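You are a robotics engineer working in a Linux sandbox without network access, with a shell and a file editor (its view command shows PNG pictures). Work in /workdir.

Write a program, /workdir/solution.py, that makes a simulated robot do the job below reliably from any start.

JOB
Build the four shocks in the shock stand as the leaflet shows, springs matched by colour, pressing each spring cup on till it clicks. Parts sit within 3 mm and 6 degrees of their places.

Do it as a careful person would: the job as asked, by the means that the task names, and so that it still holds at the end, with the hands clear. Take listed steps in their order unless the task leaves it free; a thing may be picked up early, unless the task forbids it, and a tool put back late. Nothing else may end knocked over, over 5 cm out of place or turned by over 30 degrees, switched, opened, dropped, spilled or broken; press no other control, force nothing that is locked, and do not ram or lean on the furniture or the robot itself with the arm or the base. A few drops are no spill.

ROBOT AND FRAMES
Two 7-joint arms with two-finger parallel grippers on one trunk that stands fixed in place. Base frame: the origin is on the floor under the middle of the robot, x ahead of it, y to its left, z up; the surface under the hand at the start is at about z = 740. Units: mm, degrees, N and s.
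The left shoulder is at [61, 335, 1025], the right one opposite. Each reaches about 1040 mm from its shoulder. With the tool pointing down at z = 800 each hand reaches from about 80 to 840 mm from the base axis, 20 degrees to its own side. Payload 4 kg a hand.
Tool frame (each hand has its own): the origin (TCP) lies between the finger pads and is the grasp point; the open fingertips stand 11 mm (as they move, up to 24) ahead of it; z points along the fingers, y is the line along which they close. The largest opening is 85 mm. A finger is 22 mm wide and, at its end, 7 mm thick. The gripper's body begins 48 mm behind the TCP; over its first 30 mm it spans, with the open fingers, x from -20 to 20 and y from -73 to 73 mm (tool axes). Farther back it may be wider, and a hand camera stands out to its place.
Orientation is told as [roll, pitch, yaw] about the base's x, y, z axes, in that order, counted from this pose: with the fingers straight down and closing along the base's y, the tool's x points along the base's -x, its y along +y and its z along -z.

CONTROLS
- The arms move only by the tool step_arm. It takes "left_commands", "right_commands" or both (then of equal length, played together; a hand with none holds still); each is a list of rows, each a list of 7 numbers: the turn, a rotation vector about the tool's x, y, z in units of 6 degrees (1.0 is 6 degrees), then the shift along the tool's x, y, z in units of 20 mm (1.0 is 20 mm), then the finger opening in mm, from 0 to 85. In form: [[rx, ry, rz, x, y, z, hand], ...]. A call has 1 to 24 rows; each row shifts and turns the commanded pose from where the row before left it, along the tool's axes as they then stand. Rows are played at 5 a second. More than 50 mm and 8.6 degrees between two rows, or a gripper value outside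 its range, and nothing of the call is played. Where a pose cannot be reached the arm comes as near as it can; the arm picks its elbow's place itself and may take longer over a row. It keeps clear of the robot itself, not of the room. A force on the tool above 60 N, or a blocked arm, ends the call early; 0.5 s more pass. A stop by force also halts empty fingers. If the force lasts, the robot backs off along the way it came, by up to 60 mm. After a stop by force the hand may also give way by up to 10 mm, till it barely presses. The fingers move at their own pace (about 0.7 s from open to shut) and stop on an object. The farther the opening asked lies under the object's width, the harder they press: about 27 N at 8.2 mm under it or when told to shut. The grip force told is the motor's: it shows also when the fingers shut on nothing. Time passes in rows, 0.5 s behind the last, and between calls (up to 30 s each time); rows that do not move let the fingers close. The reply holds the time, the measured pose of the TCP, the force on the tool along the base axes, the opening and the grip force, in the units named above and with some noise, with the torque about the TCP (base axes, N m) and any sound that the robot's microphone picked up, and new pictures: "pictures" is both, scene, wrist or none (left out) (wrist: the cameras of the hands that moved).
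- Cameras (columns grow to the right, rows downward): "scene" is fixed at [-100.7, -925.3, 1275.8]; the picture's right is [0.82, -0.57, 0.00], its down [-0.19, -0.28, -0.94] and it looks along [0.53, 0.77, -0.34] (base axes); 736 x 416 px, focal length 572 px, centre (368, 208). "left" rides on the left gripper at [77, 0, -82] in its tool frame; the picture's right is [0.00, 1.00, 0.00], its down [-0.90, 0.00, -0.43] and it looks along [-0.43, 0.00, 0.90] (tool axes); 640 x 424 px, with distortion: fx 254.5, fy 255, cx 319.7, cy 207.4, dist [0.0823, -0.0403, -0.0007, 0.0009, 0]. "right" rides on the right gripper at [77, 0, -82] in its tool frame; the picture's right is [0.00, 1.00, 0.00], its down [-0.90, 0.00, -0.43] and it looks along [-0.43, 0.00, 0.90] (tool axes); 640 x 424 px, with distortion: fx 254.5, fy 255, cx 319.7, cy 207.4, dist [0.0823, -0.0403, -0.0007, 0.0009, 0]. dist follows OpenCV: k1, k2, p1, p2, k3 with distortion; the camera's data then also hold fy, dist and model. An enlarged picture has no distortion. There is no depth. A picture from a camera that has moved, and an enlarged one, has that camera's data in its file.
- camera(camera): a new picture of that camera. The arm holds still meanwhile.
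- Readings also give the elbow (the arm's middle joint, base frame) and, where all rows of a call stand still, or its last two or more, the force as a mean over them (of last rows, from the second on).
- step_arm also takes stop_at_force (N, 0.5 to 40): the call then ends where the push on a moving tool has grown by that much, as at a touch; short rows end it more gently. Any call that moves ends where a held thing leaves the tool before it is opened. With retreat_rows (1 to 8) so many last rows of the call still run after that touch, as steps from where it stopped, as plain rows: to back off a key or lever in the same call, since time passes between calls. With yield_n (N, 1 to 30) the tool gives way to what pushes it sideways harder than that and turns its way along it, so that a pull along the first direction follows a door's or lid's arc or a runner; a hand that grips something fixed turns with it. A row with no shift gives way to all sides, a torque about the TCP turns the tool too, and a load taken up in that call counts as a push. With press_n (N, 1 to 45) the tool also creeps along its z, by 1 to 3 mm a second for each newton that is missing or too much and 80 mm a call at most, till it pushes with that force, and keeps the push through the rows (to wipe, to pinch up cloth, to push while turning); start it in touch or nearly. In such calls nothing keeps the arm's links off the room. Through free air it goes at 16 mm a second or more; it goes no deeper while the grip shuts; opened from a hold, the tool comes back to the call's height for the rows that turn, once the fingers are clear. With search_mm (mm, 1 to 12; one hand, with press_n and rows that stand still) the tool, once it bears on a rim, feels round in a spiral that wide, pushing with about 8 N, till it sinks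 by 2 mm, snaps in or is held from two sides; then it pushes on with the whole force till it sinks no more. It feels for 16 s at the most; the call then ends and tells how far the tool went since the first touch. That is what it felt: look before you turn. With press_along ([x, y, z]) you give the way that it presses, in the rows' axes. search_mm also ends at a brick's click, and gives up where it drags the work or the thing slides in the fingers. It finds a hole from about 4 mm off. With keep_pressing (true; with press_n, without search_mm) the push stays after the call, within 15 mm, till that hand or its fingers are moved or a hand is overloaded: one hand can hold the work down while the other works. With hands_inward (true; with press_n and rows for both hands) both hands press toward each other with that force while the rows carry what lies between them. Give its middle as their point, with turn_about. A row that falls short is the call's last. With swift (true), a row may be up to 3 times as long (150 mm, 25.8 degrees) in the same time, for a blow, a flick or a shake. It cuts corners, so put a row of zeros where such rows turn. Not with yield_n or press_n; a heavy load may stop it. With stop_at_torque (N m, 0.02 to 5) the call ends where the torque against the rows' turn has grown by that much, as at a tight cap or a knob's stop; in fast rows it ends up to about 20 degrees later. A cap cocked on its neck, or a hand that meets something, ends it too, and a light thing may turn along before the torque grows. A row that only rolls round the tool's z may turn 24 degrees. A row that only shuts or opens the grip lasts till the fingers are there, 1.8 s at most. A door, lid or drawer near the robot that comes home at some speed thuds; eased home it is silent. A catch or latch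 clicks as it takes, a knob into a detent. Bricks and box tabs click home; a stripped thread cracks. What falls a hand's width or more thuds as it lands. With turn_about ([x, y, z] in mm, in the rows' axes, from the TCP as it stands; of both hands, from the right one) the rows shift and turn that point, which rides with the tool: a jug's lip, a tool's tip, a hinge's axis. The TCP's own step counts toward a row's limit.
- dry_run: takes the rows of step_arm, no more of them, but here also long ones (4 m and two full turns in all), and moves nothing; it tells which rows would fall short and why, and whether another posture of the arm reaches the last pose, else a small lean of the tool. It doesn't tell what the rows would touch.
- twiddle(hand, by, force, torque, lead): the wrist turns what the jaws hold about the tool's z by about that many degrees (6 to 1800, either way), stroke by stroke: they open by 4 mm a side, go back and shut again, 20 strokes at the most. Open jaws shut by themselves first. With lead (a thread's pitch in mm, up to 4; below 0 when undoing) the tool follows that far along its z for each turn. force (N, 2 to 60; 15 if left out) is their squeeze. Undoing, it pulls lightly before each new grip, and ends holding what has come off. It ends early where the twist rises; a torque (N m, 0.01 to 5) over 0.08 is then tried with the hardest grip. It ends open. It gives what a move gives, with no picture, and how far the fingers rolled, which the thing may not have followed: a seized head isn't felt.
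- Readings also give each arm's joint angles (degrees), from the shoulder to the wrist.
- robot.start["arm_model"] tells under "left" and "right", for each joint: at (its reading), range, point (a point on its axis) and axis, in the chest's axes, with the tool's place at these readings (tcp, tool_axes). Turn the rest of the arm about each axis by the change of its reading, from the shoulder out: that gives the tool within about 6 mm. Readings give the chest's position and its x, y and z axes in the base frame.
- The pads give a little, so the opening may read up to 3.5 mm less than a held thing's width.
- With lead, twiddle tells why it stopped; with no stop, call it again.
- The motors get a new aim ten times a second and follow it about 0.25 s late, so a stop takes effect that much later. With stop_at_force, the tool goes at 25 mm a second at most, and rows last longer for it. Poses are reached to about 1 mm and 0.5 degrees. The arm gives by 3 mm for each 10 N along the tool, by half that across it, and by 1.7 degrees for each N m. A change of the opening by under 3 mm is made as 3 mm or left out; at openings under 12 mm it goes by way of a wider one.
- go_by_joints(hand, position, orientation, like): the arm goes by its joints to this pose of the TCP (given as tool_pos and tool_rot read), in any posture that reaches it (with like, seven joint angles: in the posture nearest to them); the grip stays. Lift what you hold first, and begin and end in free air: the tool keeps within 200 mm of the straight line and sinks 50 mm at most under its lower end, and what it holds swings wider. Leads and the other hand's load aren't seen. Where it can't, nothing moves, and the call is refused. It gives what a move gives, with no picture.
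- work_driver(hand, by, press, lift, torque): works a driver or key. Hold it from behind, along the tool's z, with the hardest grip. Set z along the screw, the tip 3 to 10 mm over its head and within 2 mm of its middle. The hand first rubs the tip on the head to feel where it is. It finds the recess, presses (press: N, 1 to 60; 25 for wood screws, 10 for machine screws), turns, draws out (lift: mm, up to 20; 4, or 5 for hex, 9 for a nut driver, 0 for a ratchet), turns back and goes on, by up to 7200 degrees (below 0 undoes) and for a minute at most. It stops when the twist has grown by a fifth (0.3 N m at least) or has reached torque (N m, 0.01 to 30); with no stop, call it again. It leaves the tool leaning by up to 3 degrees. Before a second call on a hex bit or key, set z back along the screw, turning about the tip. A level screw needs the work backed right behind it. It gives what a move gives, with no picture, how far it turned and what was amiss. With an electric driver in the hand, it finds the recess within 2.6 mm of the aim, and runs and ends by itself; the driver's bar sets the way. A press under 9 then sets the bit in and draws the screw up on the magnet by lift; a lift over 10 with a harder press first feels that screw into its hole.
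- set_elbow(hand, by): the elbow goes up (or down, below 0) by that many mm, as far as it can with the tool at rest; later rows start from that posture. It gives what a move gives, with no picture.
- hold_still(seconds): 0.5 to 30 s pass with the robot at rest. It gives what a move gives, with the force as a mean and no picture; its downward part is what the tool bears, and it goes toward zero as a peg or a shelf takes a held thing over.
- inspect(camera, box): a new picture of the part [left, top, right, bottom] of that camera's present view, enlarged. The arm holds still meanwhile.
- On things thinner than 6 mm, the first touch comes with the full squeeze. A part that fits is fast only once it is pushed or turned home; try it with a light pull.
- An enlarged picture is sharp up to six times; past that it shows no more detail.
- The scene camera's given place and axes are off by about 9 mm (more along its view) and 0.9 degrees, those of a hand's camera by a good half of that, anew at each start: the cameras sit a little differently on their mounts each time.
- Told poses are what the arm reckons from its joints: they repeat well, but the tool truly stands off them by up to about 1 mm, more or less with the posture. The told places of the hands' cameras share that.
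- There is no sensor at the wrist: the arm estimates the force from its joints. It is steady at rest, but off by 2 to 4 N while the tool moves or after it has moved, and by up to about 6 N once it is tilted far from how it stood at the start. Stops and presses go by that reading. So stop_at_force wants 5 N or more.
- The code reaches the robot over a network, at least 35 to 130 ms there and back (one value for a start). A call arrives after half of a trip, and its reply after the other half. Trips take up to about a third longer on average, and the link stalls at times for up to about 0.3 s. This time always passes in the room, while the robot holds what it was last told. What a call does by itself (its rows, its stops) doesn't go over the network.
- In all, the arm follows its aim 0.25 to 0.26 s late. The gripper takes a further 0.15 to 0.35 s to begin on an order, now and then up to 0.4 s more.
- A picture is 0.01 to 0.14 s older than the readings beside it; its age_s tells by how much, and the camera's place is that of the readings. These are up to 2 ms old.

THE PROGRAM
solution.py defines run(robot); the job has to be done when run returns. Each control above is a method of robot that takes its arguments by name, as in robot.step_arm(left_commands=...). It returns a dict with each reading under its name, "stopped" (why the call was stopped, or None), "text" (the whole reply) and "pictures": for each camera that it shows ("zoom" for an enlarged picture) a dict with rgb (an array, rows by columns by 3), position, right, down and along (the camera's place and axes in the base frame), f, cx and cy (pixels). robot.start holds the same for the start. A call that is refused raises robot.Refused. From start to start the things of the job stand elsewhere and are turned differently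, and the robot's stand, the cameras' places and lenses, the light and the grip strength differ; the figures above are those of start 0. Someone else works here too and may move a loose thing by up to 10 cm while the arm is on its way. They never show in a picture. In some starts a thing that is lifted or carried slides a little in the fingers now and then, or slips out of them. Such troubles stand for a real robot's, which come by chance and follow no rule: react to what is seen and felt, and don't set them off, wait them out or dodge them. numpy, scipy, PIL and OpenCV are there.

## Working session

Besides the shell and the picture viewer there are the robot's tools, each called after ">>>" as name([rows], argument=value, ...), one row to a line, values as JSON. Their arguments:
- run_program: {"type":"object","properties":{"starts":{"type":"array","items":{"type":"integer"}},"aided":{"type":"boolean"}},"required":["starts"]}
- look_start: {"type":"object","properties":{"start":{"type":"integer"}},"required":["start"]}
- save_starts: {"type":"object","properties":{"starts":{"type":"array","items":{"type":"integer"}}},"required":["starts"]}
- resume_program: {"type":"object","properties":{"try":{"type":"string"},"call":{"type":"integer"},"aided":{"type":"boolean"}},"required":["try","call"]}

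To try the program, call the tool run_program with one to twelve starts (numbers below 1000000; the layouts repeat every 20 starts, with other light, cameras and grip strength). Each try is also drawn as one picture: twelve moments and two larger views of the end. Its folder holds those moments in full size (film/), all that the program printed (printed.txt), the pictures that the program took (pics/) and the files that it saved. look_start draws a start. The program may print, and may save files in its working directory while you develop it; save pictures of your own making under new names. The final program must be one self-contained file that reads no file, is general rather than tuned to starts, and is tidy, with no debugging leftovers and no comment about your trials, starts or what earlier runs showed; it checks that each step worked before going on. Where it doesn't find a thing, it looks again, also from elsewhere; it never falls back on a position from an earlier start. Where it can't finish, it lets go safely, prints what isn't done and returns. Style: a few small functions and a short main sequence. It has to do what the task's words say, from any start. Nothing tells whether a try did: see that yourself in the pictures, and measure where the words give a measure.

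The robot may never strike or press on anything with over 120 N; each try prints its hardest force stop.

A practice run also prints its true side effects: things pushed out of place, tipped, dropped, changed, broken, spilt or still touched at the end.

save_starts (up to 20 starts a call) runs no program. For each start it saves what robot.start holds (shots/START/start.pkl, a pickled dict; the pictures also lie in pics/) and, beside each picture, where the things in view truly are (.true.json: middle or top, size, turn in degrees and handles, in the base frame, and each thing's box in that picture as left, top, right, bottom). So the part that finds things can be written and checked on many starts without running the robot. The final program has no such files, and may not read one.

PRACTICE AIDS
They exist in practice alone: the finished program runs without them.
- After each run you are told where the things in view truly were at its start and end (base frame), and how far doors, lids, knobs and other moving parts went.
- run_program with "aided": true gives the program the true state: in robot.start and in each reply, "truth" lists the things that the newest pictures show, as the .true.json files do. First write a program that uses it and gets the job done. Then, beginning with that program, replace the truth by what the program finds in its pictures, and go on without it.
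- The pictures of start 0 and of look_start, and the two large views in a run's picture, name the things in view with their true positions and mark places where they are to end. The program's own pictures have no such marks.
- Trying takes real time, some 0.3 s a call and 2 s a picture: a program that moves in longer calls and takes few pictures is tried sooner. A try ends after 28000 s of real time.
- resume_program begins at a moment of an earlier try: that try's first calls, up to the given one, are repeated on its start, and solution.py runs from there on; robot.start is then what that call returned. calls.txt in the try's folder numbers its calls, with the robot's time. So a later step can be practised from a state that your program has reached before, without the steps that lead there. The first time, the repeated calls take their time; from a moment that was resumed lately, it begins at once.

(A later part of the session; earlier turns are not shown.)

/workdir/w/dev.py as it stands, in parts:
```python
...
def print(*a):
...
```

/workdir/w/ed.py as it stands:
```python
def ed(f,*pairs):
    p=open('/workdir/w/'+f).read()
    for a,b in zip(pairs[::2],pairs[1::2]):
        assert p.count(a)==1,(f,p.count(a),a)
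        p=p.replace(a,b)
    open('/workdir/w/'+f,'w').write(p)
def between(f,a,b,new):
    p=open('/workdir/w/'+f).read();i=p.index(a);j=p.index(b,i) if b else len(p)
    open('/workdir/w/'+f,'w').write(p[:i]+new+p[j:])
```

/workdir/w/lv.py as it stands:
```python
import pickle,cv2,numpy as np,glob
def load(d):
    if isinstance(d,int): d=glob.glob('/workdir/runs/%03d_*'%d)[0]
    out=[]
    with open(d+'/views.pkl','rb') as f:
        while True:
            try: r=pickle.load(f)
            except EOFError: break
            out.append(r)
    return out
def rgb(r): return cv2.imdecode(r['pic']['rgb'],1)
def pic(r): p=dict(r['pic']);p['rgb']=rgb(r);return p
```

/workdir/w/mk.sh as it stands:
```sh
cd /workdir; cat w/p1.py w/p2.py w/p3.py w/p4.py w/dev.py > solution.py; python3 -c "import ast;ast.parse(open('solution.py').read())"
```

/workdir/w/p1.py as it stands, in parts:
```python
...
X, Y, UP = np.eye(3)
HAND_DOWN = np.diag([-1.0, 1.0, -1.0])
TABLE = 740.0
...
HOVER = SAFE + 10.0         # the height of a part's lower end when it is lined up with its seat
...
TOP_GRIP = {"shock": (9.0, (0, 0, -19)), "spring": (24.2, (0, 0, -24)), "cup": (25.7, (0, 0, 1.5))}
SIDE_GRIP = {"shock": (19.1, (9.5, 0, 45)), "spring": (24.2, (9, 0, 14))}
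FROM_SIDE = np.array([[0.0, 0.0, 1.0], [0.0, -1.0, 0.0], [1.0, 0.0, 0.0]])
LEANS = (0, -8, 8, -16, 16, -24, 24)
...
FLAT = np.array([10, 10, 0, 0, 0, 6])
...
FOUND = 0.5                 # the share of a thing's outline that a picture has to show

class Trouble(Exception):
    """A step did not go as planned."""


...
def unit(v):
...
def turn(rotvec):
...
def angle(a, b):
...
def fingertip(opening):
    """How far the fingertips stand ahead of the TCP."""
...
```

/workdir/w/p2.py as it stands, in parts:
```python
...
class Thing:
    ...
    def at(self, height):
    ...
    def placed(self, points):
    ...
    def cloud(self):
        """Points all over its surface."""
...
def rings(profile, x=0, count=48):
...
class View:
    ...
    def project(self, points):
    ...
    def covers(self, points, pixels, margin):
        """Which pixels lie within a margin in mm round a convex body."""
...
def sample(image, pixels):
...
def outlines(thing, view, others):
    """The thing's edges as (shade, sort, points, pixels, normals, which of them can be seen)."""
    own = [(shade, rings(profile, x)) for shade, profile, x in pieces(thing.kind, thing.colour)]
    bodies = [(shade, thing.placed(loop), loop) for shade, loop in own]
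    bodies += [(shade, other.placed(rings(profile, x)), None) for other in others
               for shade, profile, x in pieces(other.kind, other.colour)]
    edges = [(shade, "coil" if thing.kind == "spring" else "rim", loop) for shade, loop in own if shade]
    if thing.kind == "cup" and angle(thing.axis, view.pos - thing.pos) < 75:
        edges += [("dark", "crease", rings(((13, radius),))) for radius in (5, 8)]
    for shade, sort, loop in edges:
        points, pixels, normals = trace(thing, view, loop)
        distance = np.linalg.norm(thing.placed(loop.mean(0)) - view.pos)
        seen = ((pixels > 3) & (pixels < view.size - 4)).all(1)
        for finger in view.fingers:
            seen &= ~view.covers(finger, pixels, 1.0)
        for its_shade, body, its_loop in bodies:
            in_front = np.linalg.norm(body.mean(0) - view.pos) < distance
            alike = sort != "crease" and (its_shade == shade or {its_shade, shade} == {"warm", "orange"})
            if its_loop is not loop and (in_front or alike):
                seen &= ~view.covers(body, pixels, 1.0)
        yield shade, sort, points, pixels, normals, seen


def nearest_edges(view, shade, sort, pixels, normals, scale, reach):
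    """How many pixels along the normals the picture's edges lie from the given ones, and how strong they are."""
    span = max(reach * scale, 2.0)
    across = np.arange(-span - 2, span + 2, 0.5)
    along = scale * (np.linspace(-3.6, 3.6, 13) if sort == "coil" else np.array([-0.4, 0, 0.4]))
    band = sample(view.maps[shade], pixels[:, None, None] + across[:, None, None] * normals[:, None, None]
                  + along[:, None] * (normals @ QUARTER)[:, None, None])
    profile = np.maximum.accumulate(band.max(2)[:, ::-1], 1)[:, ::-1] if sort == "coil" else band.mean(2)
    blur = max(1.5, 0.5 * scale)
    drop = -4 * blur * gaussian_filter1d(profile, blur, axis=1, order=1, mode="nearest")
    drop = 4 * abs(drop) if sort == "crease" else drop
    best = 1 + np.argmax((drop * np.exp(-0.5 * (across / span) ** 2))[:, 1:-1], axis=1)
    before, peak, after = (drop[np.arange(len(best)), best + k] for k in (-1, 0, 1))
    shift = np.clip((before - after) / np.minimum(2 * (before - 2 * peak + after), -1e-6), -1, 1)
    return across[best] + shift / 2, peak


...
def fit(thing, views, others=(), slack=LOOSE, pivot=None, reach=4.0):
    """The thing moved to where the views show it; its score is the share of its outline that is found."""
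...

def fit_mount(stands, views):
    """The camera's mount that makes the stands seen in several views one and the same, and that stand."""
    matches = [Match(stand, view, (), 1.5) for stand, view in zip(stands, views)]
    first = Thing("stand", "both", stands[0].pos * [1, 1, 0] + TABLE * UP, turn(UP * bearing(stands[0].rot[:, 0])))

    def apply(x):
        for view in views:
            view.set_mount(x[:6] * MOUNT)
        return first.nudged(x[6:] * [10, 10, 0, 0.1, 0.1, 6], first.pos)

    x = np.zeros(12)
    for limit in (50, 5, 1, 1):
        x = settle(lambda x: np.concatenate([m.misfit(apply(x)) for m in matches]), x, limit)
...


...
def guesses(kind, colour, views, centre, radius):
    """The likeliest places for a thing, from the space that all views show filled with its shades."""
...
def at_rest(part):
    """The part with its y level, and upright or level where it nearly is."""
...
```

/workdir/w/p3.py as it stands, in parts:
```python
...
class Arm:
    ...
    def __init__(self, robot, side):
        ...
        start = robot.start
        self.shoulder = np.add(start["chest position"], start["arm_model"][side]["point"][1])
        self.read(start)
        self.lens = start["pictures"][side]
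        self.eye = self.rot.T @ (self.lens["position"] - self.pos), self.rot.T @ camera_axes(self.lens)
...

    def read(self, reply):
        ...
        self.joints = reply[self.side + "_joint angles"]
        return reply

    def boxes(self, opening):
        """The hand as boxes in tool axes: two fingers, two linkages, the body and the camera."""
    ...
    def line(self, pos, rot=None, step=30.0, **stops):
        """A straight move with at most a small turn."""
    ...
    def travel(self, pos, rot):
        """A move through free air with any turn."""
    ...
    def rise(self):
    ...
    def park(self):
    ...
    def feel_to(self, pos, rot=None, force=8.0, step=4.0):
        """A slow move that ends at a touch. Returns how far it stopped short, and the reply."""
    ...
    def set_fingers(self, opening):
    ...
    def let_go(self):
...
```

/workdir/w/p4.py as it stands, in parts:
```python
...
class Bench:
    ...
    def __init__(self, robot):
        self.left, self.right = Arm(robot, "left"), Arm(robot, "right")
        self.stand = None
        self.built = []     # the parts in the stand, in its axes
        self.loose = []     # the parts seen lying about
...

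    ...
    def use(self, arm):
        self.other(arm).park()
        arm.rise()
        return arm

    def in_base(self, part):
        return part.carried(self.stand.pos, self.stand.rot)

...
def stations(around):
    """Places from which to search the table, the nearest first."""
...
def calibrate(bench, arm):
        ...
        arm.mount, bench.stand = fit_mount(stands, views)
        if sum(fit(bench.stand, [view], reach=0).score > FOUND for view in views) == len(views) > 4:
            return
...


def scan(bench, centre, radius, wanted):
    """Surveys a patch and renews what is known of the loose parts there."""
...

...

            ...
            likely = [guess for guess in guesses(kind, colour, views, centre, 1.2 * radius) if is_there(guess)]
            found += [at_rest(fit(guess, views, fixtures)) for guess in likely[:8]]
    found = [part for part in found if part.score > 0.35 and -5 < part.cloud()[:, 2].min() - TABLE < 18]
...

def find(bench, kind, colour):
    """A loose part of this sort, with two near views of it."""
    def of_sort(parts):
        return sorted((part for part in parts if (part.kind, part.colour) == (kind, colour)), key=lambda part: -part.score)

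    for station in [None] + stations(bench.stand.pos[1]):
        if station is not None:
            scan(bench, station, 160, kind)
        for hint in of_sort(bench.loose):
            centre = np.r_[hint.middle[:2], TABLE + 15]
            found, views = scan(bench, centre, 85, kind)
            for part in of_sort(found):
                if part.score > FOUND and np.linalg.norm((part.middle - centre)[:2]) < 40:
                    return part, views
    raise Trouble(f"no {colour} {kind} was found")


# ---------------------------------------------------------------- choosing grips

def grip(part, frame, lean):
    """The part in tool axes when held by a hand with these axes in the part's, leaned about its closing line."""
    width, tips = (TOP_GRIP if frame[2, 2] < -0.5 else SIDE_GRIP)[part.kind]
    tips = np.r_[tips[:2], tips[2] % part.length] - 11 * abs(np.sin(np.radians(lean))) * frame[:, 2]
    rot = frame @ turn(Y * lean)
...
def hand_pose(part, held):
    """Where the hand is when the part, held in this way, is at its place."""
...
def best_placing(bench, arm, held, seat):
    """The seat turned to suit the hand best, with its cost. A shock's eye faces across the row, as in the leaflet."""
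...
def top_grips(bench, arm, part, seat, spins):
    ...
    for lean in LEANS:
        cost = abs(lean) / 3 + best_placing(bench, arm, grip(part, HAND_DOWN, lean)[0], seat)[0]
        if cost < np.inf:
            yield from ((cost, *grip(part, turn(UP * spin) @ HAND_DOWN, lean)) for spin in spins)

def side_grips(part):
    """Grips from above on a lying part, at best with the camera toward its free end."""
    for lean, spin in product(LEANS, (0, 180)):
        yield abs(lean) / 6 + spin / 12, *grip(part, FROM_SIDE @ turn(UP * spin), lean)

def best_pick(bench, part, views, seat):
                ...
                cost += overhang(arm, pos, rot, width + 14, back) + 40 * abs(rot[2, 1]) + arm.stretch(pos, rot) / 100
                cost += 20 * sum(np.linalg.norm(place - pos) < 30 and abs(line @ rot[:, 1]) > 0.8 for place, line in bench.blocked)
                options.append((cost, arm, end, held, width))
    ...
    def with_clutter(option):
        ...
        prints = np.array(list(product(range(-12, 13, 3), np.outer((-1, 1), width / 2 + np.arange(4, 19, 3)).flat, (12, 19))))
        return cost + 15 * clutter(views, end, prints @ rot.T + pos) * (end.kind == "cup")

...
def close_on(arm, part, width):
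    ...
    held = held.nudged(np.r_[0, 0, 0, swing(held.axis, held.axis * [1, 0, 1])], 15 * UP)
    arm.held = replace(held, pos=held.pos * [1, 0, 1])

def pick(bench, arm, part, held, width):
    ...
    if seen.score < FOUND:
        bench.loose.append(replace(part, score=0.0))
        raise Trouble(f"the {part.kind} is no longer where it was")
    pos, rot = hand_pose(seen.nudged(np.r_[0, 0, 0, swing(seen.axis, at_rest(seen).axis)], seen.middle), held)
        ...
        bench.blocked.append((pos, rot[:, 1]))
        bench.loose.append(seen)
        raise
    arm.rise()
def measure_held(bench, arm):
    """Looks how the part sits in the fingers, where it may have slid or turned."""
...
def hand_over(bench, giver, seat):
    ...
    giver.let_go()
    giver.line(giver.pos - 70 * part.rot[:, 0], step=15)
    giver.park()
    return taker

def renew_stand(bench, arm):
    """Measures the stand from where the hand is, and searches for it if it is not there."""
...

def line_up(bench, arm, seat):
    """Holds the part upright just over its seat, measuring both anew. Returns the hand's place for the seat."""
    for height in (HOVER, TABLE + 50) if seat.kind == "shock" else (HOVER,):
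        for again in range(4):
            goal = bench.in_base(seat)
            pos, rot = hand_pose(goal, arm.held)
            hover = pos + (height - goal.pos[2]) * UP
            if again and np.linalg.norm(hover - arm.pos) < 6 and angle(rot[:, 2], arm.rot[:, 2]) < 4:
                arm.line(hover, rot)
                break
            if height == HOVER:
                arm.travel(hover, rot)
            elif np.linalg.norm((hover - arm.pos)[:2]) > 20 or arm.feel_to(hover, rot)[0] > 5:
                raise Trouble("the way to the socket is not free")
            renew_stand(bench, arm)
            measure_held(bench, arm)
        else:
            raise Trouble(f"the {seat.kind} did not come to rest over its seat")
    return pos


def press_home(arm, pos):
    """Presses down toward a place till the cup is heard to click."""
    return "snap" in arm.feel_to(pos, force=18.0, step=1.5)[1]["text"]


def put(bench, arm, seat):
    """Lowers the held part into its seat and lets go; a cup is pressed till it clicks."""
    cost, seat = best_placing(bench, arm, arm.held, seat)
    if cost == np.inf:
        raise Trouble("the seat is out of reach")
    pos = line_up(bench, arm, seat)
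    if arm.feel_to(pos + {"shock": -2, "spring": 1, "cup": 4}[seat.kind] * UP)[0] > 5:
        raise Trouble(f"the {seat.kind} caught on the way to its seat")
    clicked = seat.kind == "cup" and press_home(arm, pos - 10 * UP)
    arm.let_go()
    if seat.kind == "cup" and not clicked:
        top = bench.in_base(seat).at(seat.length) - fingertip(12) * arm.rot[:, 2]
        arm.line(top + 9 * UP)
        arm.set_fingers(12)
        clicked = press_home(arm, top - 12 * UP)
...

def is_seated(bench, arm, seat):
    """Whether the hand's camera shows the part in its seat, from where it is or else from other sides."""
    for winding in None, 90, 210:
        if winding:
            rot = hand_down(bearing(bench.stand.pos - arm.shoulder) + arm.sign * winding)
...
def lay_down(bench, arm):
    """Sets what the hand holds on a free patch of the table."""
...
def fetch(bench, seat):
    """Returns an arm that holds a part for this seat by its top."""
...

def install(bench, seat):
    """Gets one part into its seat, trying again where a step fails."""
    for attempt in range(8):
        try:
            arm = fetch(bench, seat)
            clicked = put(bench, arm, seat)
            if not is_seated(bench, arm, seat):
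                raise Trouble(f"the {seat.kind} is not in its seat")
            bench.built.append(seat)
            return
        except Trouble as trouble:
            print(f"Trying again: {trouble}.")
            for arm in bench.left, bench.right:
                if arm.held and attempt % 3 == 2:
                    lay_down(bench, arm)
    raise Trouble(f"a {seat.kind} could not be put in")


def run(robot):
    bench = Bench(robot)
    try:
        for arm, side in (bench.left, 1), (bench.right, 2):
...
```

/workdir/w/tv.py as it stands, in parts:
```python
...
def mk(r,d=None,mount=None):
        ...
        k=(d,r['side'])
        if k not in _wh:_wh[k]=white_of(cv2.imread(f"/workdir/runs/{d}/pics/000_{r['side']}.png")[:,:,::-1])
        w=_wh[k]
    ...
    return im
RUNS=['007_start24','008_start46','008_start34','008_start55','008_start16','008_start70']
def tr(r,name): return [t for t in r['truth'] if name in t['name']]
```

View /workdir/w/a.png

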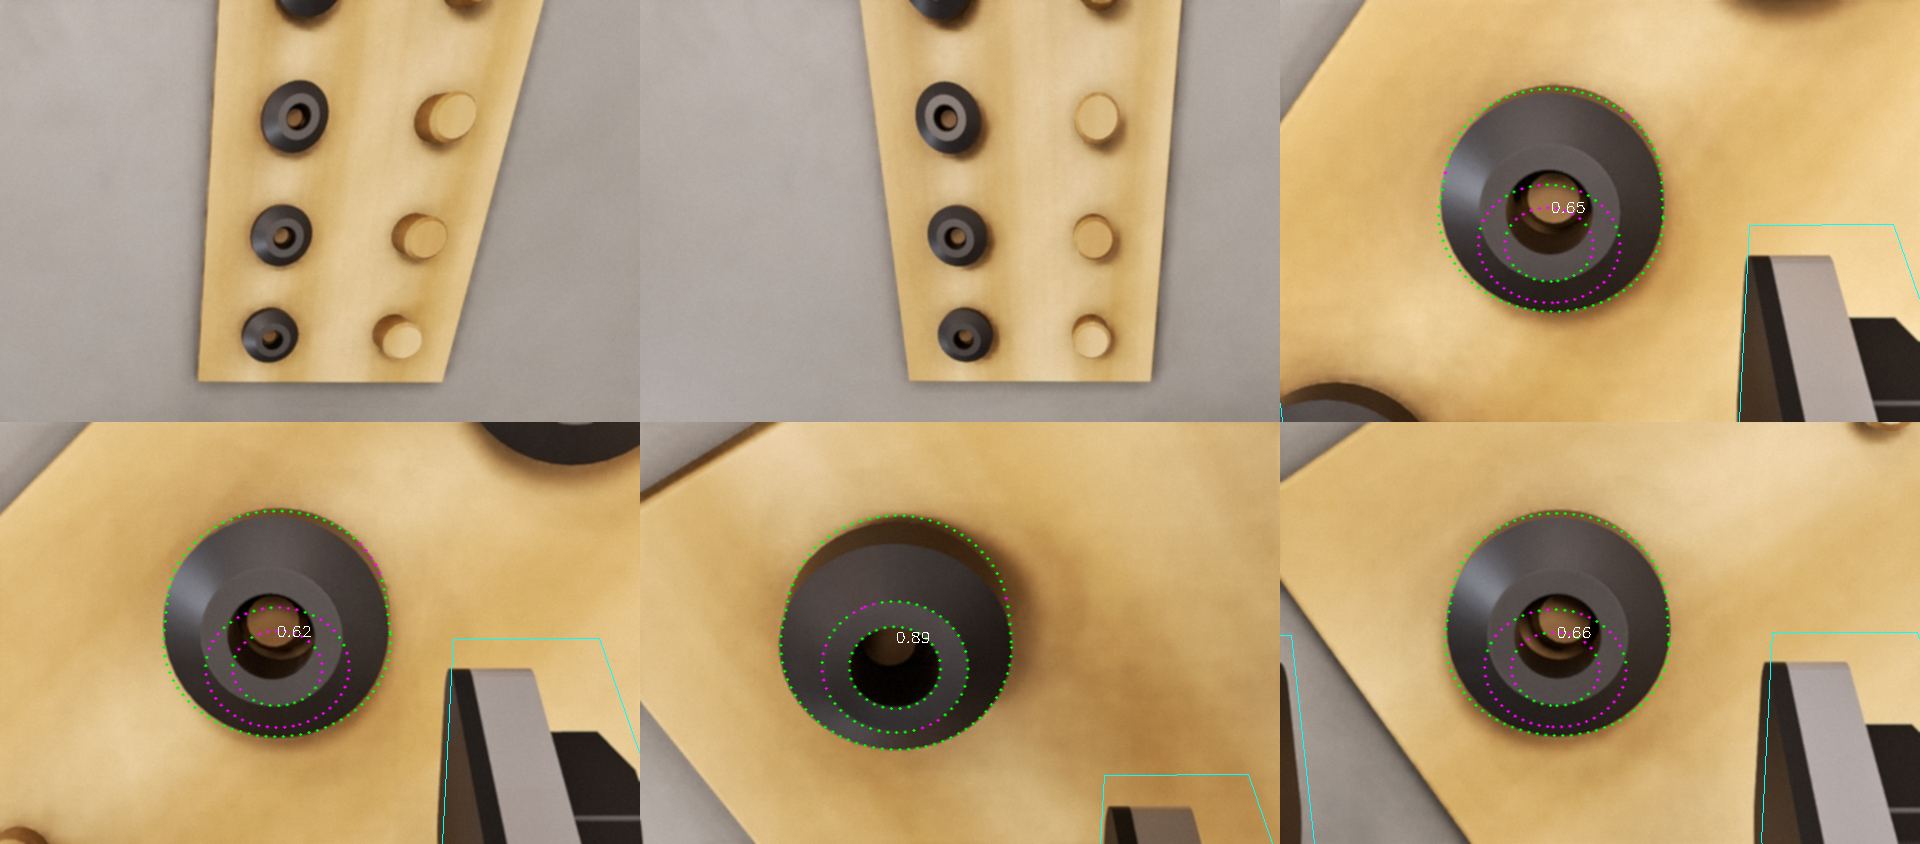

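```bash
cd /workdir/w; cat > t7.py <<'E'
from tv import *
from multiprocessing import Pool
def job(a):
    run,i=a;L=LL[run];V=[mk(L[i],run),mk(L[i+1],run)];c,rad=V[0].aim;out=[]
    T=[t for t in L[i]['truth'] if 'cup' in t['name'] and (abs(np.array(t['centre'])-c)[:2]<[rad,rad/1.4]).all() and t['centre'][2]<800]
    if not T: return out
    G=guesses('cup','dark',V,c,rad/1.4*1.2)[:8]
    for t in T:
        g=[x for x in G if np.linalg.norm(x.middle-t['centre'])<12]
        if not g: out.append((run,i,int(rad/1.4),t['tilt'],None));continue
        t0=time.process_time();f=fit(g[0],V);b=fit_cup(f,V,());out.append((run,i,int(rad/1.4),t['tilt'],'%.2f %2d -> %.2f %2d'%(f.score,angle(f.axis,UP),b.score,angle(b.axis,UP)),b.middle-t['centre'],round(time.process_time()-t0,1)))
    return out
def fit_cup(cup,views,others):
    turns=[np.eye(3)]+[turn(UP*yaw)@turn(Y*tilt) for tilt in (20,) for yaw in range(0,360,60)]
    return max((fit(replace(cup,pos=cup.middle-cup.length/2*rot[:,2],rot=rot),views,others,reach=1.5) for rot in turns),key=lambda t:t.score)
LL={r:load('/workdir/runs/'+r) for r in ['010_start22','010_start46','010_start55','008_start34','008_start70','008_start16','009_start22']}
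J=[]
for r,L in LL.items():
    i=0;n=0
    while i<len(L)-1:
        if L[i]['tag']=='survey'==L[i+1]['tag'] and np.allclose(L[i]['points'],L[i+1]['points']):
            if abs(L[i]['mount']).sum()>0 and L[i]['points'].mean(0)[1]<50 and n<7: J.append((r,i));n+=1
            i+=2
        else: i+=1
import os;print(os.cpu_count(),len(J))
with Pool(4) as p:
    for o in p.map(job,J):
        for x in o: print(*x)
E
OMP_NUM_THREADS=1 python3 t7.py
```

```text
2 20
010_start22 14 160 0 0.67  1 -> 0.68  5 [ 0.7 -1.3 -1.3] 0.5
010_start22 14 160 0 0.70  3 -> 0.70  3 [ 0.3 -1.5 -0.8] 0.4
010_start22 14 160 0 0.50 14 -> 0.70  3 [-0.  -1.9  0.1] 0.4
010_start22 14 160 0 0.57 20 -> 0.70  4 [-0.2 -2.  -0.3] 0.4
010_start22 52 85 0 0.93  1 -> 0.95  2 [ 0.2 -0.8  0.3] 0.4
010_start22 52 85 0 0.89  3 -> 0.88  2 [ 0.  -0.8  0.4] 0.4
010_start22 52 85 0 0.65 19 -> 0.77  3 [-0.1 -0.9  0.4] 0.4
010_start22 58 85 0 0.81  1 -> 0.83  2 [ 0.3 -0.7 -0.1] 0.3
010_start22 58 85 0 0.82  3 -> 0.84  3 [-0.1 -0.7  0.3] 0.4
010_start22 58 85 0 0.61 18 -> 0.69  3 [-0.2 -0.7  0.5] 0.4
010_start22 64 85 0 0.88  1 -> 0.88  2 [ 0.2 -0.7  0.2] 0.5
010_start22 64 85 0 0.49 14 -> 0.87  3 [-0.  -0.8  0.1] 0.4
010_start22 70 85 0 0.82  2 -> 0.84  3 [-0.3 -0.6  0.6] 0.3
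010_start22 70 85 0 0.63 15 -> 0.73  2 [-0.5 -0.7  0.5] 0.4
010_start22 76 85 0 0.88  1 -> 0.86  1 [ 0.2 -1.   0.1] 0.4
010_start22 76 85 0 0.54 18 -> 0.87  3 [ 0.1 -1.4 -0.2] 0.4
010_start22 76 85 0 0.63 19 -> 0.80  3 [-0.3 -1.3  0.1] 0.4
010_start22 84 85 0 0.90  0 -> 0.92  1 [ 0.6 -1.5  0.3] 0.5
010_start22 84 85 0 0.56 19 -> 0.91  3 [-0.5 -1.5  0.7] 0.4
010_start46 14 160 23 0.57  8 -> 0.78 19 [ 0.6  1.1 -0.3] 0.4
010_start46 14 160 0 0.97  1 -> 0.97  1 [ 0.5  1.  -0.7] 0.4
010_start46 14 160 0 0.93  2 -> 0.93  2 [ 0.4  0.8 -0.7] 0.4
010_start46 14 160 0 0.74 22 -> 0.86  2 [ 0.3  0.8 -0.8] 0.4
010_start55 26 160 0 0.92  1 -> 0.91  1 [ 1.6  1.3 -2.8] 0.4
010_start55 26 160 0 0.61 15 -> 0.96  1 [ 1.4 -1.3 -1.7] 0.4
010_start55 26 160 0 0.59 14 -> 0.91  5 [ 1.2 -0.9 -1.6] 0.4
010_start55 26 160 0 0.64 19 -> 0.74  2 [ 0.1 -1.4 -1.3] 0.4
010_start55 48 85 0 0.48  7 -> 0.83  2 [ 1.2 -1.6  1.4] 0.4
010_start55 73 160 0 0.32 13 -> 0.56 21 [ 3.7 -0.7 -3.6] 0.4
010_start55 73 160 0 0.59 13 -> 0.88  7 [ 1.4 -1.   0.8] 0.4
010_start55 73 160 0 0.58 12 -> 0.81  6 [ 1.4 -0.3  0.7] 0.4
010_start55 73 160 0 0.58 17 -> 0.66  1 [ 0.3 -0.7  1. ] 0.4
010_start55 77 160 0 0.55  9 -> 0.72  8 [ 0.7 -0.6 -0.2] 0.4
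010_start55 77 160 0 0.72 10 -> 0.72 11 [-0.  -2.8  1.9] 0.4
010_start55 77 160 0 0.65 11 -> 0.69  0 [ 0.5 -3.2 -0.6] 0.4
010_start55 81 160 0 0.95  1 -> 0.96  1 [ 2.7 -1.2 -2.2] 0.4
010_start55 85 160 0 0.89  2 -> 0.90  3 [-2.1  1.2 -5.7] 0.4
010_start55 85 160 0 0.64  9 -> 0.78  3 [-0.8 -1.2 -3.3] 0.4
010_start55 85 160 0 0.75  8 -> 0.79  2 [-1.3 -0.8 -3.2] 0.4
009_start22 14 160 0 0.84  1 -> 0.84  1 [-0.1 -0.7  0.3] 0.4
009_start22 14 160 0 0.81  1 -> 0.84  1 [-0.2 -0.8 -0.3] 0.4
009_start22 14 160 0 0.80  4 -> 0.77  4 [-0.1 -0.9  0. ] 0.4
009_start22 14 160 0 0.63 27 -> 0.70  5 [ 0.1 -0.9  0.1] 0.4
009_start22 88 85 0 0.61  4 -> 0.87  2 [ 0.2 -0.4 -0. ] 0.4
```

```bash
cd /workdir/w; cat > t8.py <<'E'
from tv import *
from multiprocessing import Pool
def job(a):
    run,i=a;L=LL[run];V=[mk(L[i],run),mk(L[i+1],run)];c,rad=V[0].aim;out=[]
    T=L[i]['truth']
    for g in guesses('cup','dark',V,c,rad/1.4*1.2)[:8]:
        f=fit(g,V)
        if f.score<0.3: continue
        b=fit_cup(f,V,())
        if b.score<0.5 or not -5<b.cloud()[:,2].min()-740<18: continue
        n=min(T,key=lambda t:np.linalg.norm(b.middle-t['centre']));dist=np.linalg.norm(b.middle-n['centre'])
        ok='cup' in n['name'] and dist<8
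        pts=b.placed(rings(((10.5,10.5),(13,6.5))))
        st=[np.median(np.concatenate([sample(v.maps[m],v.project(pts)[:,None]) for v in V])) for m in('dark','warm','blue')]
        out.append((ok,run,i,int(rad/1.4),'g %.2f s %.2f'%(g.score,b.score),np.round(np.array(st)*100),b.middle,n['name'],int(dist)))
    return out
def fit_cup(cup,views,others):
    turns=[np.eye(3)]+[turn(UP*yaw)@turn(Y*tilt) for tilt in (20,) for yaw in range(0,360,60)]
    return max((fit(replace(cup,pos=cup.middle-cup.length/2*rot[:,2],rot=rot),views,others,reach=1.5) for rot in turns),key=lambda t:t.score)
LL={r:load('/workdir/runs/'+r) for r in ['010_start22','010_start46','010_start55','008_start34','008_start70','008_start16','009_start22']}
J=[]
for r,L in LL.items():
    i=0;n=0
    while i<len(L)-1:
        if L[i]['tag']=='survey'==L[i+1]['tag'] and np.allclose(L[i]['points'],L[i+1]['points']):
            if abs(L[i]['mount']).sum()>0 and i<95: J.append((r,i));n+=1
            i+=2
        else: i+=1
with Pool(2) as p: R=sum(p.map(job,J),[])
t=np.array([[float(x[4].split()[1]),float(x[4].split()[3]),*x[5]] for x in R if x[0]]);np.set_printoptions(precision=2);print(len(t),np.percentile(t,[0,5,50,95,100],axis=0))
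for x in R:
    if not x[0]: print(*x[1:])
E
time OMP_NUM_THREADS=1 python3 t8.py
```

```text
69 [[  0.28   0.57  40.     0.   -22.  ]
 [  0.39   0.64  48.6    1.4  -18.8 ]
 [  0.65   0.79  89.     6.    -3.  ]
 [  0.79   0.96 116.2   26.4    0.6 ]
 [  0.83   0.98 125.    37.     3.  ]]
010_start22 34 85 g 0.15 s 0.53 [34.  6. -5.] [514.24 227.39 750.6 ] long shock absorber 86
010_start22 58 85 g 0.18 s 0.68 [ 52. 104. -22.] [ 555.61 -100.03  749.43] long coil spring 36
010_start46 37 85 g 0.37 s 0.50 [ 92.  19. -14.] [534.93 320.07 750.57] long shock absorber 44
010_start46 64 160 g 0.22 s 0.55 [117.   7.  -8.] [658.86 638.45 750.98] sensor plug 24
010_start46 66 85 g 0.19 s 0.65 [ 44.  95. -22.] [446.6  450.71 751.47] notched board 79
010_start46 69 85 g 0.16 s 0.71 [  9.  82. -22.] [521.36 453.38 751.49] notched board 77
010_start46 72 85 g 0.16 s 0.70 [ 12.  84. -22.] [521.93 453.24 751.36] notched board 78
010_start46 75 85 g 0.16 s 0.55 [ 44.  98. -22.] [446.64 450.08 751.92] notched board 78
010_start46 78 85 g 0.17 s 0.69 [ 11.  80. -22.] [522.51 452.61 751.53] notched board 77
010_start46 78 85 g 0.16 s 0.56 [ 52. 101. -22.] [446.37 451.   751.06] notched board 79
010_start55 6 160 g 0.28 s 0.73 [85.  0. -6.] [727.22 640.19 749.95] sensor plug 92
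010_start55 71 160 g 0.24 s 0.61 [99.  0. -6.] [722.88 641.09 748.38] sensor plug 88
010_start55 71 160 g 0.20 s 0.65 [99.  0. -4.] [735.19 636.11 753.97] sensor plug 100
010_start55 71 160 g 0.19 s 0.64 [122.   0.  -6.] [687.21 639.34 750.61] sensor plug 52
010_start55 85 160 g 0.29 s 0.61 [36.  0. 58.] [ 561.73 -126.43  751.25] short coil spring 21
009_start22 64 85 g 0.31 s 0.66 [ 94.  38. -22.] [454.53  23.55 749.29] shock stand 49
009_start22 64 85 g 0.31 s 0.68 [ 92.  46. -22.] [468.33  25.49 751.55] shock stand 37
real	0m47.728s
user	1m31.072s
sys	0m0.725s
```

```bash
cd /workdir/w; cp p1.py p1.bak; cp p2.py p2.bak; cp p3.py p3.bak; cp p4.py p4.bak; python3 - <<'E'
from ed import *
ed('p1.py','''SIDE_GRIP = {"shock": (19.1, (9.5, 0, 45)), "spring": (24.2, (9, 0, 14))}
''','''PASSING_GRIPS = {"shock": [(19.1, (9.5, 0, 45)), (19.1, (9.5, 0, 56)), (25.0, (9.5, 0, 28)), (22.5, (9.5, 0, 12))],
                 "spring": [(24.2, (9, 0, 14))], "cup": [(25.7, (0, 0, 10))]}
''')
ed('p2.py','''            if its_loop is not loop and (in_front or alike):
                seen &= ~view.covers(body, pixels, 1.0)''','''            if its_loop is not loop and (in_front or alike):
                seen &= ~view.covers(body, pixels, 0.0 if alike and its_loop is not None else 1.0)''',
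'''    span = max(reach * scale, 2.0)
''','''    span = max(scale * (min(reach, 1.5) if sort == "crease" else reach), 2.0)
''',
'''def fit_mount(''','''def fit_cup(guess, views, others):
    """A cup's outline hardly tells how it lies, so its fit begins from many tilts."""
    middle = fit(guess, views, others).middle
    turns = [turn(UP * yaw) @ turn(Y * tilt) for tilt, step in ((0, 360), (20, 60)) for yaw in range(0, 360, step)]
    best = max((fit(replace(guess, pos=middle - guess.length / 2 * rot[:, 2], rot=rot), views, others, reach=1.5)
                for rot in turns), key=lambda cup: cup.score)
    return replace(best, score=best.score * min(1.0, 2 * guess.score))


def fit_mount(''')
ed('p3.py','''        self.shoulder = np.add(start["chest position"], start["arm_model"][side]["point"][1])
''','''        self.shoulder = np.add(start["chest position"], start["arm_model"][side]["point"][1])
        self.clicked = False
''','''        return reply

    def boxes''','''        self.clicked |= "snap" in reply["text"]
        return reply

    def boxes''')
ed('p4.py','''        self.stand = None
''','''        self.busy = self.left
        self.stand = None
''','''        arm.rise()
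        return arm

    def in_base''','''        arm.rise()
        self.busy = arm
        return arm

    def in_base''',
'''if sum(fit(bench.stand, [view], reach=0).score > FOUND for view in views) == len(views) > 4:''',
'''if len(views) > 4 and all(fit(bench.stand, [view], (), FLAT, reach=2).score > FOUND for view in views):''',
'''found += [at_rest(fit(guess, views, fixtures)) for guess in likely[:8]]''','''found += [at_rest((fit_cup if kind == "cup" else fit)(guess, views, fixtures)) for guess in likely[:8]]''')
between('p4.py','def find(','# ---------------------------------------------------------------- choosing','''def find(bench, kind, colour):
    """A loose part of this sort, with two near views of it."""
    def of_sort(parts):
        return sorted((part for part in parts if (part.kind, part.colour) == (kind, colour)), key=lambda part: -part.score)

    unsearched = stations(bench.stand.pos[1])
    for _ in range(25):
        if hints := of_sort(bench.loose):
            centre = np.r_[hints[0].middle[:2], TABLE + 15]
            found, views = scan(bench, centre, 85, kind)
            for part in of_sort(found):
                if np.linalg.norm((part.middle - centre)[:2]) < 50:
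                    if part.score > FOUND:
                        return part, views
                    bench.loose.remove(part)
        elif unsearched:
            scan(bench, unsearched.pop(0), 160, kind)
    raise Trouble(f"no {colour} {kind} was found")


''')
ed('p4.py','''def grip(part, frame, lean):
    """The part in tool axes when held by a hand with these axes in the part's, leaned about its closing line."""
    width, tips = (TOP_GRIP if frame[2, 2] < -0.5 else SIDE_GRIP)[part.kind]
''','''def grip(part, frame, lean, width, tips):
    """The part in tool axes when held by a hand with these axes in the part's, leaned about its closing line."""
''','''        cost = abs(lean) / 3 + best_placing(bench, arm, grip(part, HAND_DOWN, lean)[0], seat)[0]
        if cost < np.inf:
            yield from ((cost, *grip(part, turn(UP * spin) @ HAND_DOWN, lean)) for spin in spins)''','''        grips = [grip(part, turn(UP * spin) @ HAND_DOWN, lean, *TOP_GRIP[part.kind]) for spin in spins]
        cost = abs(lean) / 3 + best_placing(bench, arm, grips[0][0], seat)[0]
        if cost < np.inf:
            yield from ((cost, held, width) for held, width in grips)''',
'''    for lean, spin in product(LEANS, (0, 180)):
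        yield abs(lean) / 6 + spin / 12, *grip(part, FROM_SIDE @ turn(UP * spin), lean)''','''    for (rank, hold), lean, spin in product(enumerate(PASSING_GRIPS[part.kind]), LEANS, (0, 180)):
        yield 3 * rank + abs(lean) / 6 + spin / 12, *grip(part, FROM_SIDE @ turn(UP * spin), lean, *hold)''',
'''np.linalg.norm(place - pos) < 30 and''','''np.linalg.norm(place - pos) < 14 and''',
'''(end.kind == "cup")''','''(lying or end.kind == "cup")''',
'''    arm.held = replace(held, pos=held.pos * [1, 0, 1])''','''    arm.held, arm.clicked = replace(held, pos=held.pos * [1, 0, 1]), False''',
'''        bench.loose.append(replace(part, score=0.0))
''','','''        bench.loose.append(seen)
''','',
'''    giver.line(giver.pos - 70 * part.rot[:, 0], step=15)
    giver.park()
    return taker''','''    giver.line(giver.pos - 70 * unit(giver.rot[:, 2] + part.axis), step=15)
    return bench.use(taker)''')
between('p4.py','def line_up(','def is_seated(','''def line_up(bench, arm, seat):
    """Holds the part upright over its seat, measuring both anew. Returns the hand's place for the seat."""
    for again in range(5):
        goal = bench.in_base(seat)
        pos, rot = hand_pose(goal, arm.held)
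        hover = pos + (HOVER - goal.pos[2]) * UP
        if again and np.linalg.norm(hover - arm.pos) < 6 and angle(rot[:, 2], arm.rot[:, 2]) < 4:
            arm.line(hover, rot)
            return pos
        arm.travel(hover, rot)
        renew_stand(bench, arm)
        measure_held(bench, arm)
    raise Trouble(f"the {seat.kind} did not come to rest over its seat")


def put(bench, arm, seat):
    """Lowers the held part into its seat and lets go."""
    cost, seat = best_placing(bench, arm, arm.held, seat)
    if cost == np.inf:
        raise Trouble("the seat is out of reach")
    pos = line_up(bench, arm, seat)
    if arm.feel_to(pos + {"shock": -2, "spring": 1, "cup": 0}[seat.kind] * UP)[0] > 6:
        raise Trouble(f"the {seat.kind} caught on the way to its seat")
    arm.let_go()


def press_home(bench, arm, seat):
    """Presses on a cup with the fingertips on both sides of the rod end till it clicks."""
    tips = fingertip(12) * arm.rot[:, 2] - 20 * arm.rot[2, 0] * arm.rot[:, 0]
    top = bench.in_base(seat).at(seat.length) - tips
    arm.opening = 36.0
    arm.line(np.r_[top[:2], arm.pos[2]])
    if arm.feel_to(top + 8 * UP)[0] > 5:
        raise Trouble("the way to the cup is not free")
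    arm.set_fingers(12)
    for force in 20.0, 32.0:
        if not arm.clicked:
            arm.feel_to(top - (6 + force / 3) * UP, force=force, step=1.5)
            arm.line(top + 8 * UP)
    arm.set_fingers(36)
    arm.rise()
    if not arm.clicked:
        raise Trouble("the cup did not click")


''')
ed('p4.py','''    for winding in None, 90, 210:
''','''    if np.linalg.norm((bench.in_base(seat).pos - arm.pos)[:2]) > 50:
        return False
    arm.rise()
    for winding in None, 90, 210:
''')
between('p4.py','def install(','def run(','''def install(bench, seat):
    """Gets one part into its seat, trying again where a step fails."""
    for attempt in range(13):
        arm = bench.busy
        try:
            if attempt and not arm.held:
                missing = replace(seat, pos=arm.pos, score=attempt % 2)
                if is_seated(bench, arm, seat):
                    if seat.kind == "cup" and not arm.clicked:
                        press_home(bench, arm, seat)
                    return
                bench.loose.append(missing)
            elif arm.held and attempt % 4 == 0:
                lay_down(bench, arm)
            put(bench, fetch(bench, seat), seat)
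        except Trouble as trouble:
            print(f"Trying again: {trouble}.")
    raise Trouble(f"a {seat.kind} could not be put in")


''')
ed('p4.py','''            install(bench, seat)
''','''            install(bench, seat)
            bench.built.append(seat)
''')
E
sed -i 's/^def fit_cup(cup,views,others):/def _old(cup,views,others):/; s/b=fit_cup(f,V,())/b=fit_cup(g[0],V,())/' t7.py; OMP_NUM_THREADS=1 python3 t7.py | awk '{print $1,$2,$3,$4,$5,$6,$7,$8,$9}' | column -c 200; python3 sv.py 010_start55 31 33 35 37 39 68
```

```text
31 measure_held 0.83 0.84 [ 0.  0. -0.] 113
33 measure_held 0.7 0.77 [ 0. -0. -0.] 60
35 measure_held 0.8 0.8 [0. 0. 0.] 30
37 measure_held 0.7 0.74 [-0. -0. -0.] 49
39 measure_held 0.76 0.71 [0.2 0.1 0. ] 33
68 measure_held 0.9 0.91 [ 0.1 -0.   0. ] 53bash: column: command not found
```

```bash
cd /workdir/w; python3 - <<'E'
from ed import *
ed('p1.py','''class Trouble(Exception):
    """A step did not go as planned."""
''','''class Failure(Exception):
    """The job cannot be finished."""


class Trouble(Failure):
    """A step did not go as planned, and may be tried again."""
''')
ed('p4.py','''    unsearched = stations(bench.stand.pos[1])
    for _ in range(25):''','''    unsearched = stations(bench.stand.pos[1]) + stations(bench.stand.pos[1] - 60)
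    for _ in range(40):''','''raise Trouble(f"no {colour} {kind} was found")''','''raise Failure(f"no {colour} {kind} was found")''',
'''raise Trouble(f"a {seat.kind} could not be put in")''','''raise Failure(f"a {seat.kind} could not be put in")''',
'''    except Trouble as trouble:
        print(f"Not done, {len(bench.built)} of 12 parts are in: {trouble}.")''','''    except Failure as failure:
        print(f"Not done, {len(bench.built)} of 12 parts are in: {failure}.")''')
E
OMP_NUM_THREADS=1 python3 t7.py | awk '{print $2,$3,$4,$5,$6,$7,$8,$9}' | paste - - - ; cat plan.py; bash mk.sh
```

```text
20       	14 160 0 0.67 2 -> 0.63 5	14 160 0 0.71 3 -> 0.70 3
14 160 0 0.73 2 -> 0.69 2	14 160 0 0.62 2 -> 0.71 6	52 85 0 0.93 1 -> 0.95 2
52 85 0 0.89 2 -> 0.88 2	52 85 0 0.76 2 -> 0.76 3	58 85 0 0.80 1 -> 0.82 3
58 85 0 0.83 3 -> 0.84 3	58 85 0 0.60 18 -> 0.69 3	64 85 0 0.88 1 -> 0.88 1
64 85 0 0.48 15 -> 0.87 2	70 85 0 0.81 1 -> 0.83 2	70 85 0 0.59 15 -> 0.72 2
76 85 0 0.87 1 -> 0.86 1	76 85 0 0.85 2 -> 0.85 3	76 85 0 0.78 2 -> 0.78 3
84 85 0 0.90 0 -> 0.92 1	84 85 0 0.87 2 -> 0.87 2	14 160 23 0.57 7 -> 0.78 19
14 160 0 0.97 1 -> 0.97 1	14 160 0 0.93 2 -> 0.93 2	14 160 0 0.73 21 -> 0.87 2
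26 160 0 0.91 1 -> 0.90 1	26 160 0 0.60 15 -> 0.96 2	26 160 0 0.61 15 -> 0.91 5
26 160 0 0.65 18 -> 0.74 2	48 85 0 0.44 8 -> 0.64 14	73 160 0 0.36 28 -> 0.56 21
73 160 0 0.82 0 -> 0.88 7	73 160 0 0.80 0 -> 0.84 6	73 160 0 0.60 11 -> 0.65 1
77 160 0 0.55 9 -> 0.71 8	77 160 0 0.70 10 -> 0.72 11	77 160 0 0.67 10 -> 0.69 0
81 160 0 0.96 1 -> 0.96 1	85 160 0 0.90 2 -> 0.90 3	85 160 0 0.64 9 -> 0.78 3
85 160 0 0.75 8 -> 0.79 2	14 160 0 0.84 1 -> 0.80 1	14 160 0 0.81 1 -> 0.83 2
14 160 0 0.79 4 -> 0.78 4	14 160 0 0.37 9 -> 0.69 5	88 85 0 0.84 2 -> 0.86 1
import sys,pickle,time,json,glob
src=''.join(open('/workdir/w/'+f).read() for f in('p1.py','p2.py','p3.py','p4.py'))
exec(compile(src,'sol','exec'))
np.set_printoptions(precision=0,suppress=True,linewidth=200)
NAMES={'short shock':('shock','blue'),'long shock':('shock','orange'),'short coil':('spring','blue'),'long coil':('spring','orange'),'spring cup':('cup','dark')}
clutter=lambda *a:0
def room(arm,pos,rot,op,pts):
    b=arm.boxes(op);o=abs(((pts-pos)@rot)[:,None]-b[:,0])-b[:,1];return (np.linalg.norm(o.clip(0),axis=2)+o.max(2).clip(None,0)).min()
for i in map(int,sys.argv[1:]):
    class R: start=pickle.load(open(f'/workdir/shots/{i}/start.pkl','rb'))
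    T={}
    for f in glob.glob(f'/workdir/shots/{i}/pics/*.true.json'):
        j=json.load(open(f))
        for t in (j if isinstance(j,list) else j['things']): T[t['name'],tuple(t['centre'])]=t
    B=Bench(R);lf=None
    for t in T.values():
        c=np.array(t['centre'],float)
        if 'stand' in t['name']: B.stand=Thing('stand','both',c-17*UP,turn(UP*t['yaw']))
        if 'leaflet' in t['name']: lf=np.array([(u,-96+.505*z,z-133) for u in range(-210,211,10) for z in range(0,266,10)])@turn(UP*(t['yaw'])).T+c
        for n,(k,col) in NAMES.items():
            if n in t['name']:
                rot=turn(UP*(t['yaw']-90 if t['tilt']>45 else 180))@turn(Y*t['tilt']);B.loose.append(Thing(k,col,c-rot[:,2]*LENGTH[k,col]/2,rot,1))
    out=[]
    for seat in seats():
        P=[p for p in B.loose if (p.kind,p.colour)==(seat.kind,seat.colour)]
        if not P: out.append('MISSING');continue
        p=P[0];arm,end,held,w=best_pick(B,p,[],seat);pos,rot=hand_pose(end,held);B.loose.remove(p)
        obs=np.vstack([t.cloud() for t in B.loose+B.fixtures()])
        s='%s%s pick %s t%d w%d c%d lf%d'%(seat.kind[:2],seat.colour[0],arm.side[0],angle(rot[:,2],-UP),arm.winding(pos,rot),room(arm,pos,rot,w+14,obs),room(arm,pos,rot,w+14,lf))
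        flag=min(room(arm,pos,rot,w+14,obs),room(arm,pos,rot,w+14,lf))<6 or angle(rot[:,2],-UP)>1
        arm.held=held;arm.width=w
        if held.axis[2]>-.7:
            part,h2,w2=best_handover(B,arm,seat);g=hand_pose(part,held);tk=B.other(arm);t=hand_pose(part,h2)
            lat=np.array(list(product(np.linspace(-1,1,9),repeat=3)));hand=np.vstack([m+h*lat for m,h in arm.boxes(w+14)])@g[1].T+g[0]
            s+=' | give t%d w%d take t%d w%d c%d'%(angle(g[1][:,2],-UP),arm.winding(*g),angle(t[1][:,2],-UP),tk.winding(*t),room(tk,*t,w2+24,hand));arm.held=None;arm=tk;held=h2
            flag|=seat.kind=='spring' or (i==0)
        c,st=best_placing(B,arm,held,seat);pos,rot=hand_pose(B.in_base(st),held)
        obs=np.vstack([B.stand.cloud()]+[B.in_base(t).cloud() for t in B.built if t.pos[0]!=seat.pos[0]])
        s+=' | put %s t%d w%d c%d lf%d cost%.1f'%(arm.side[0],angle(rot[:,2],-UP),arm.winding(pos,rot),room(arm,pos,rot,TOP_GRIP[seat.kind][0]+14,obs),room(arm,pos,rot,40,lf),c)
        if flag or c>3 or room(arm,pos,rot,40,lf)<15: out.append(s)
        arm.held=None;B.built.append(seat)
    print(i,*out,sep='\n   ')
```

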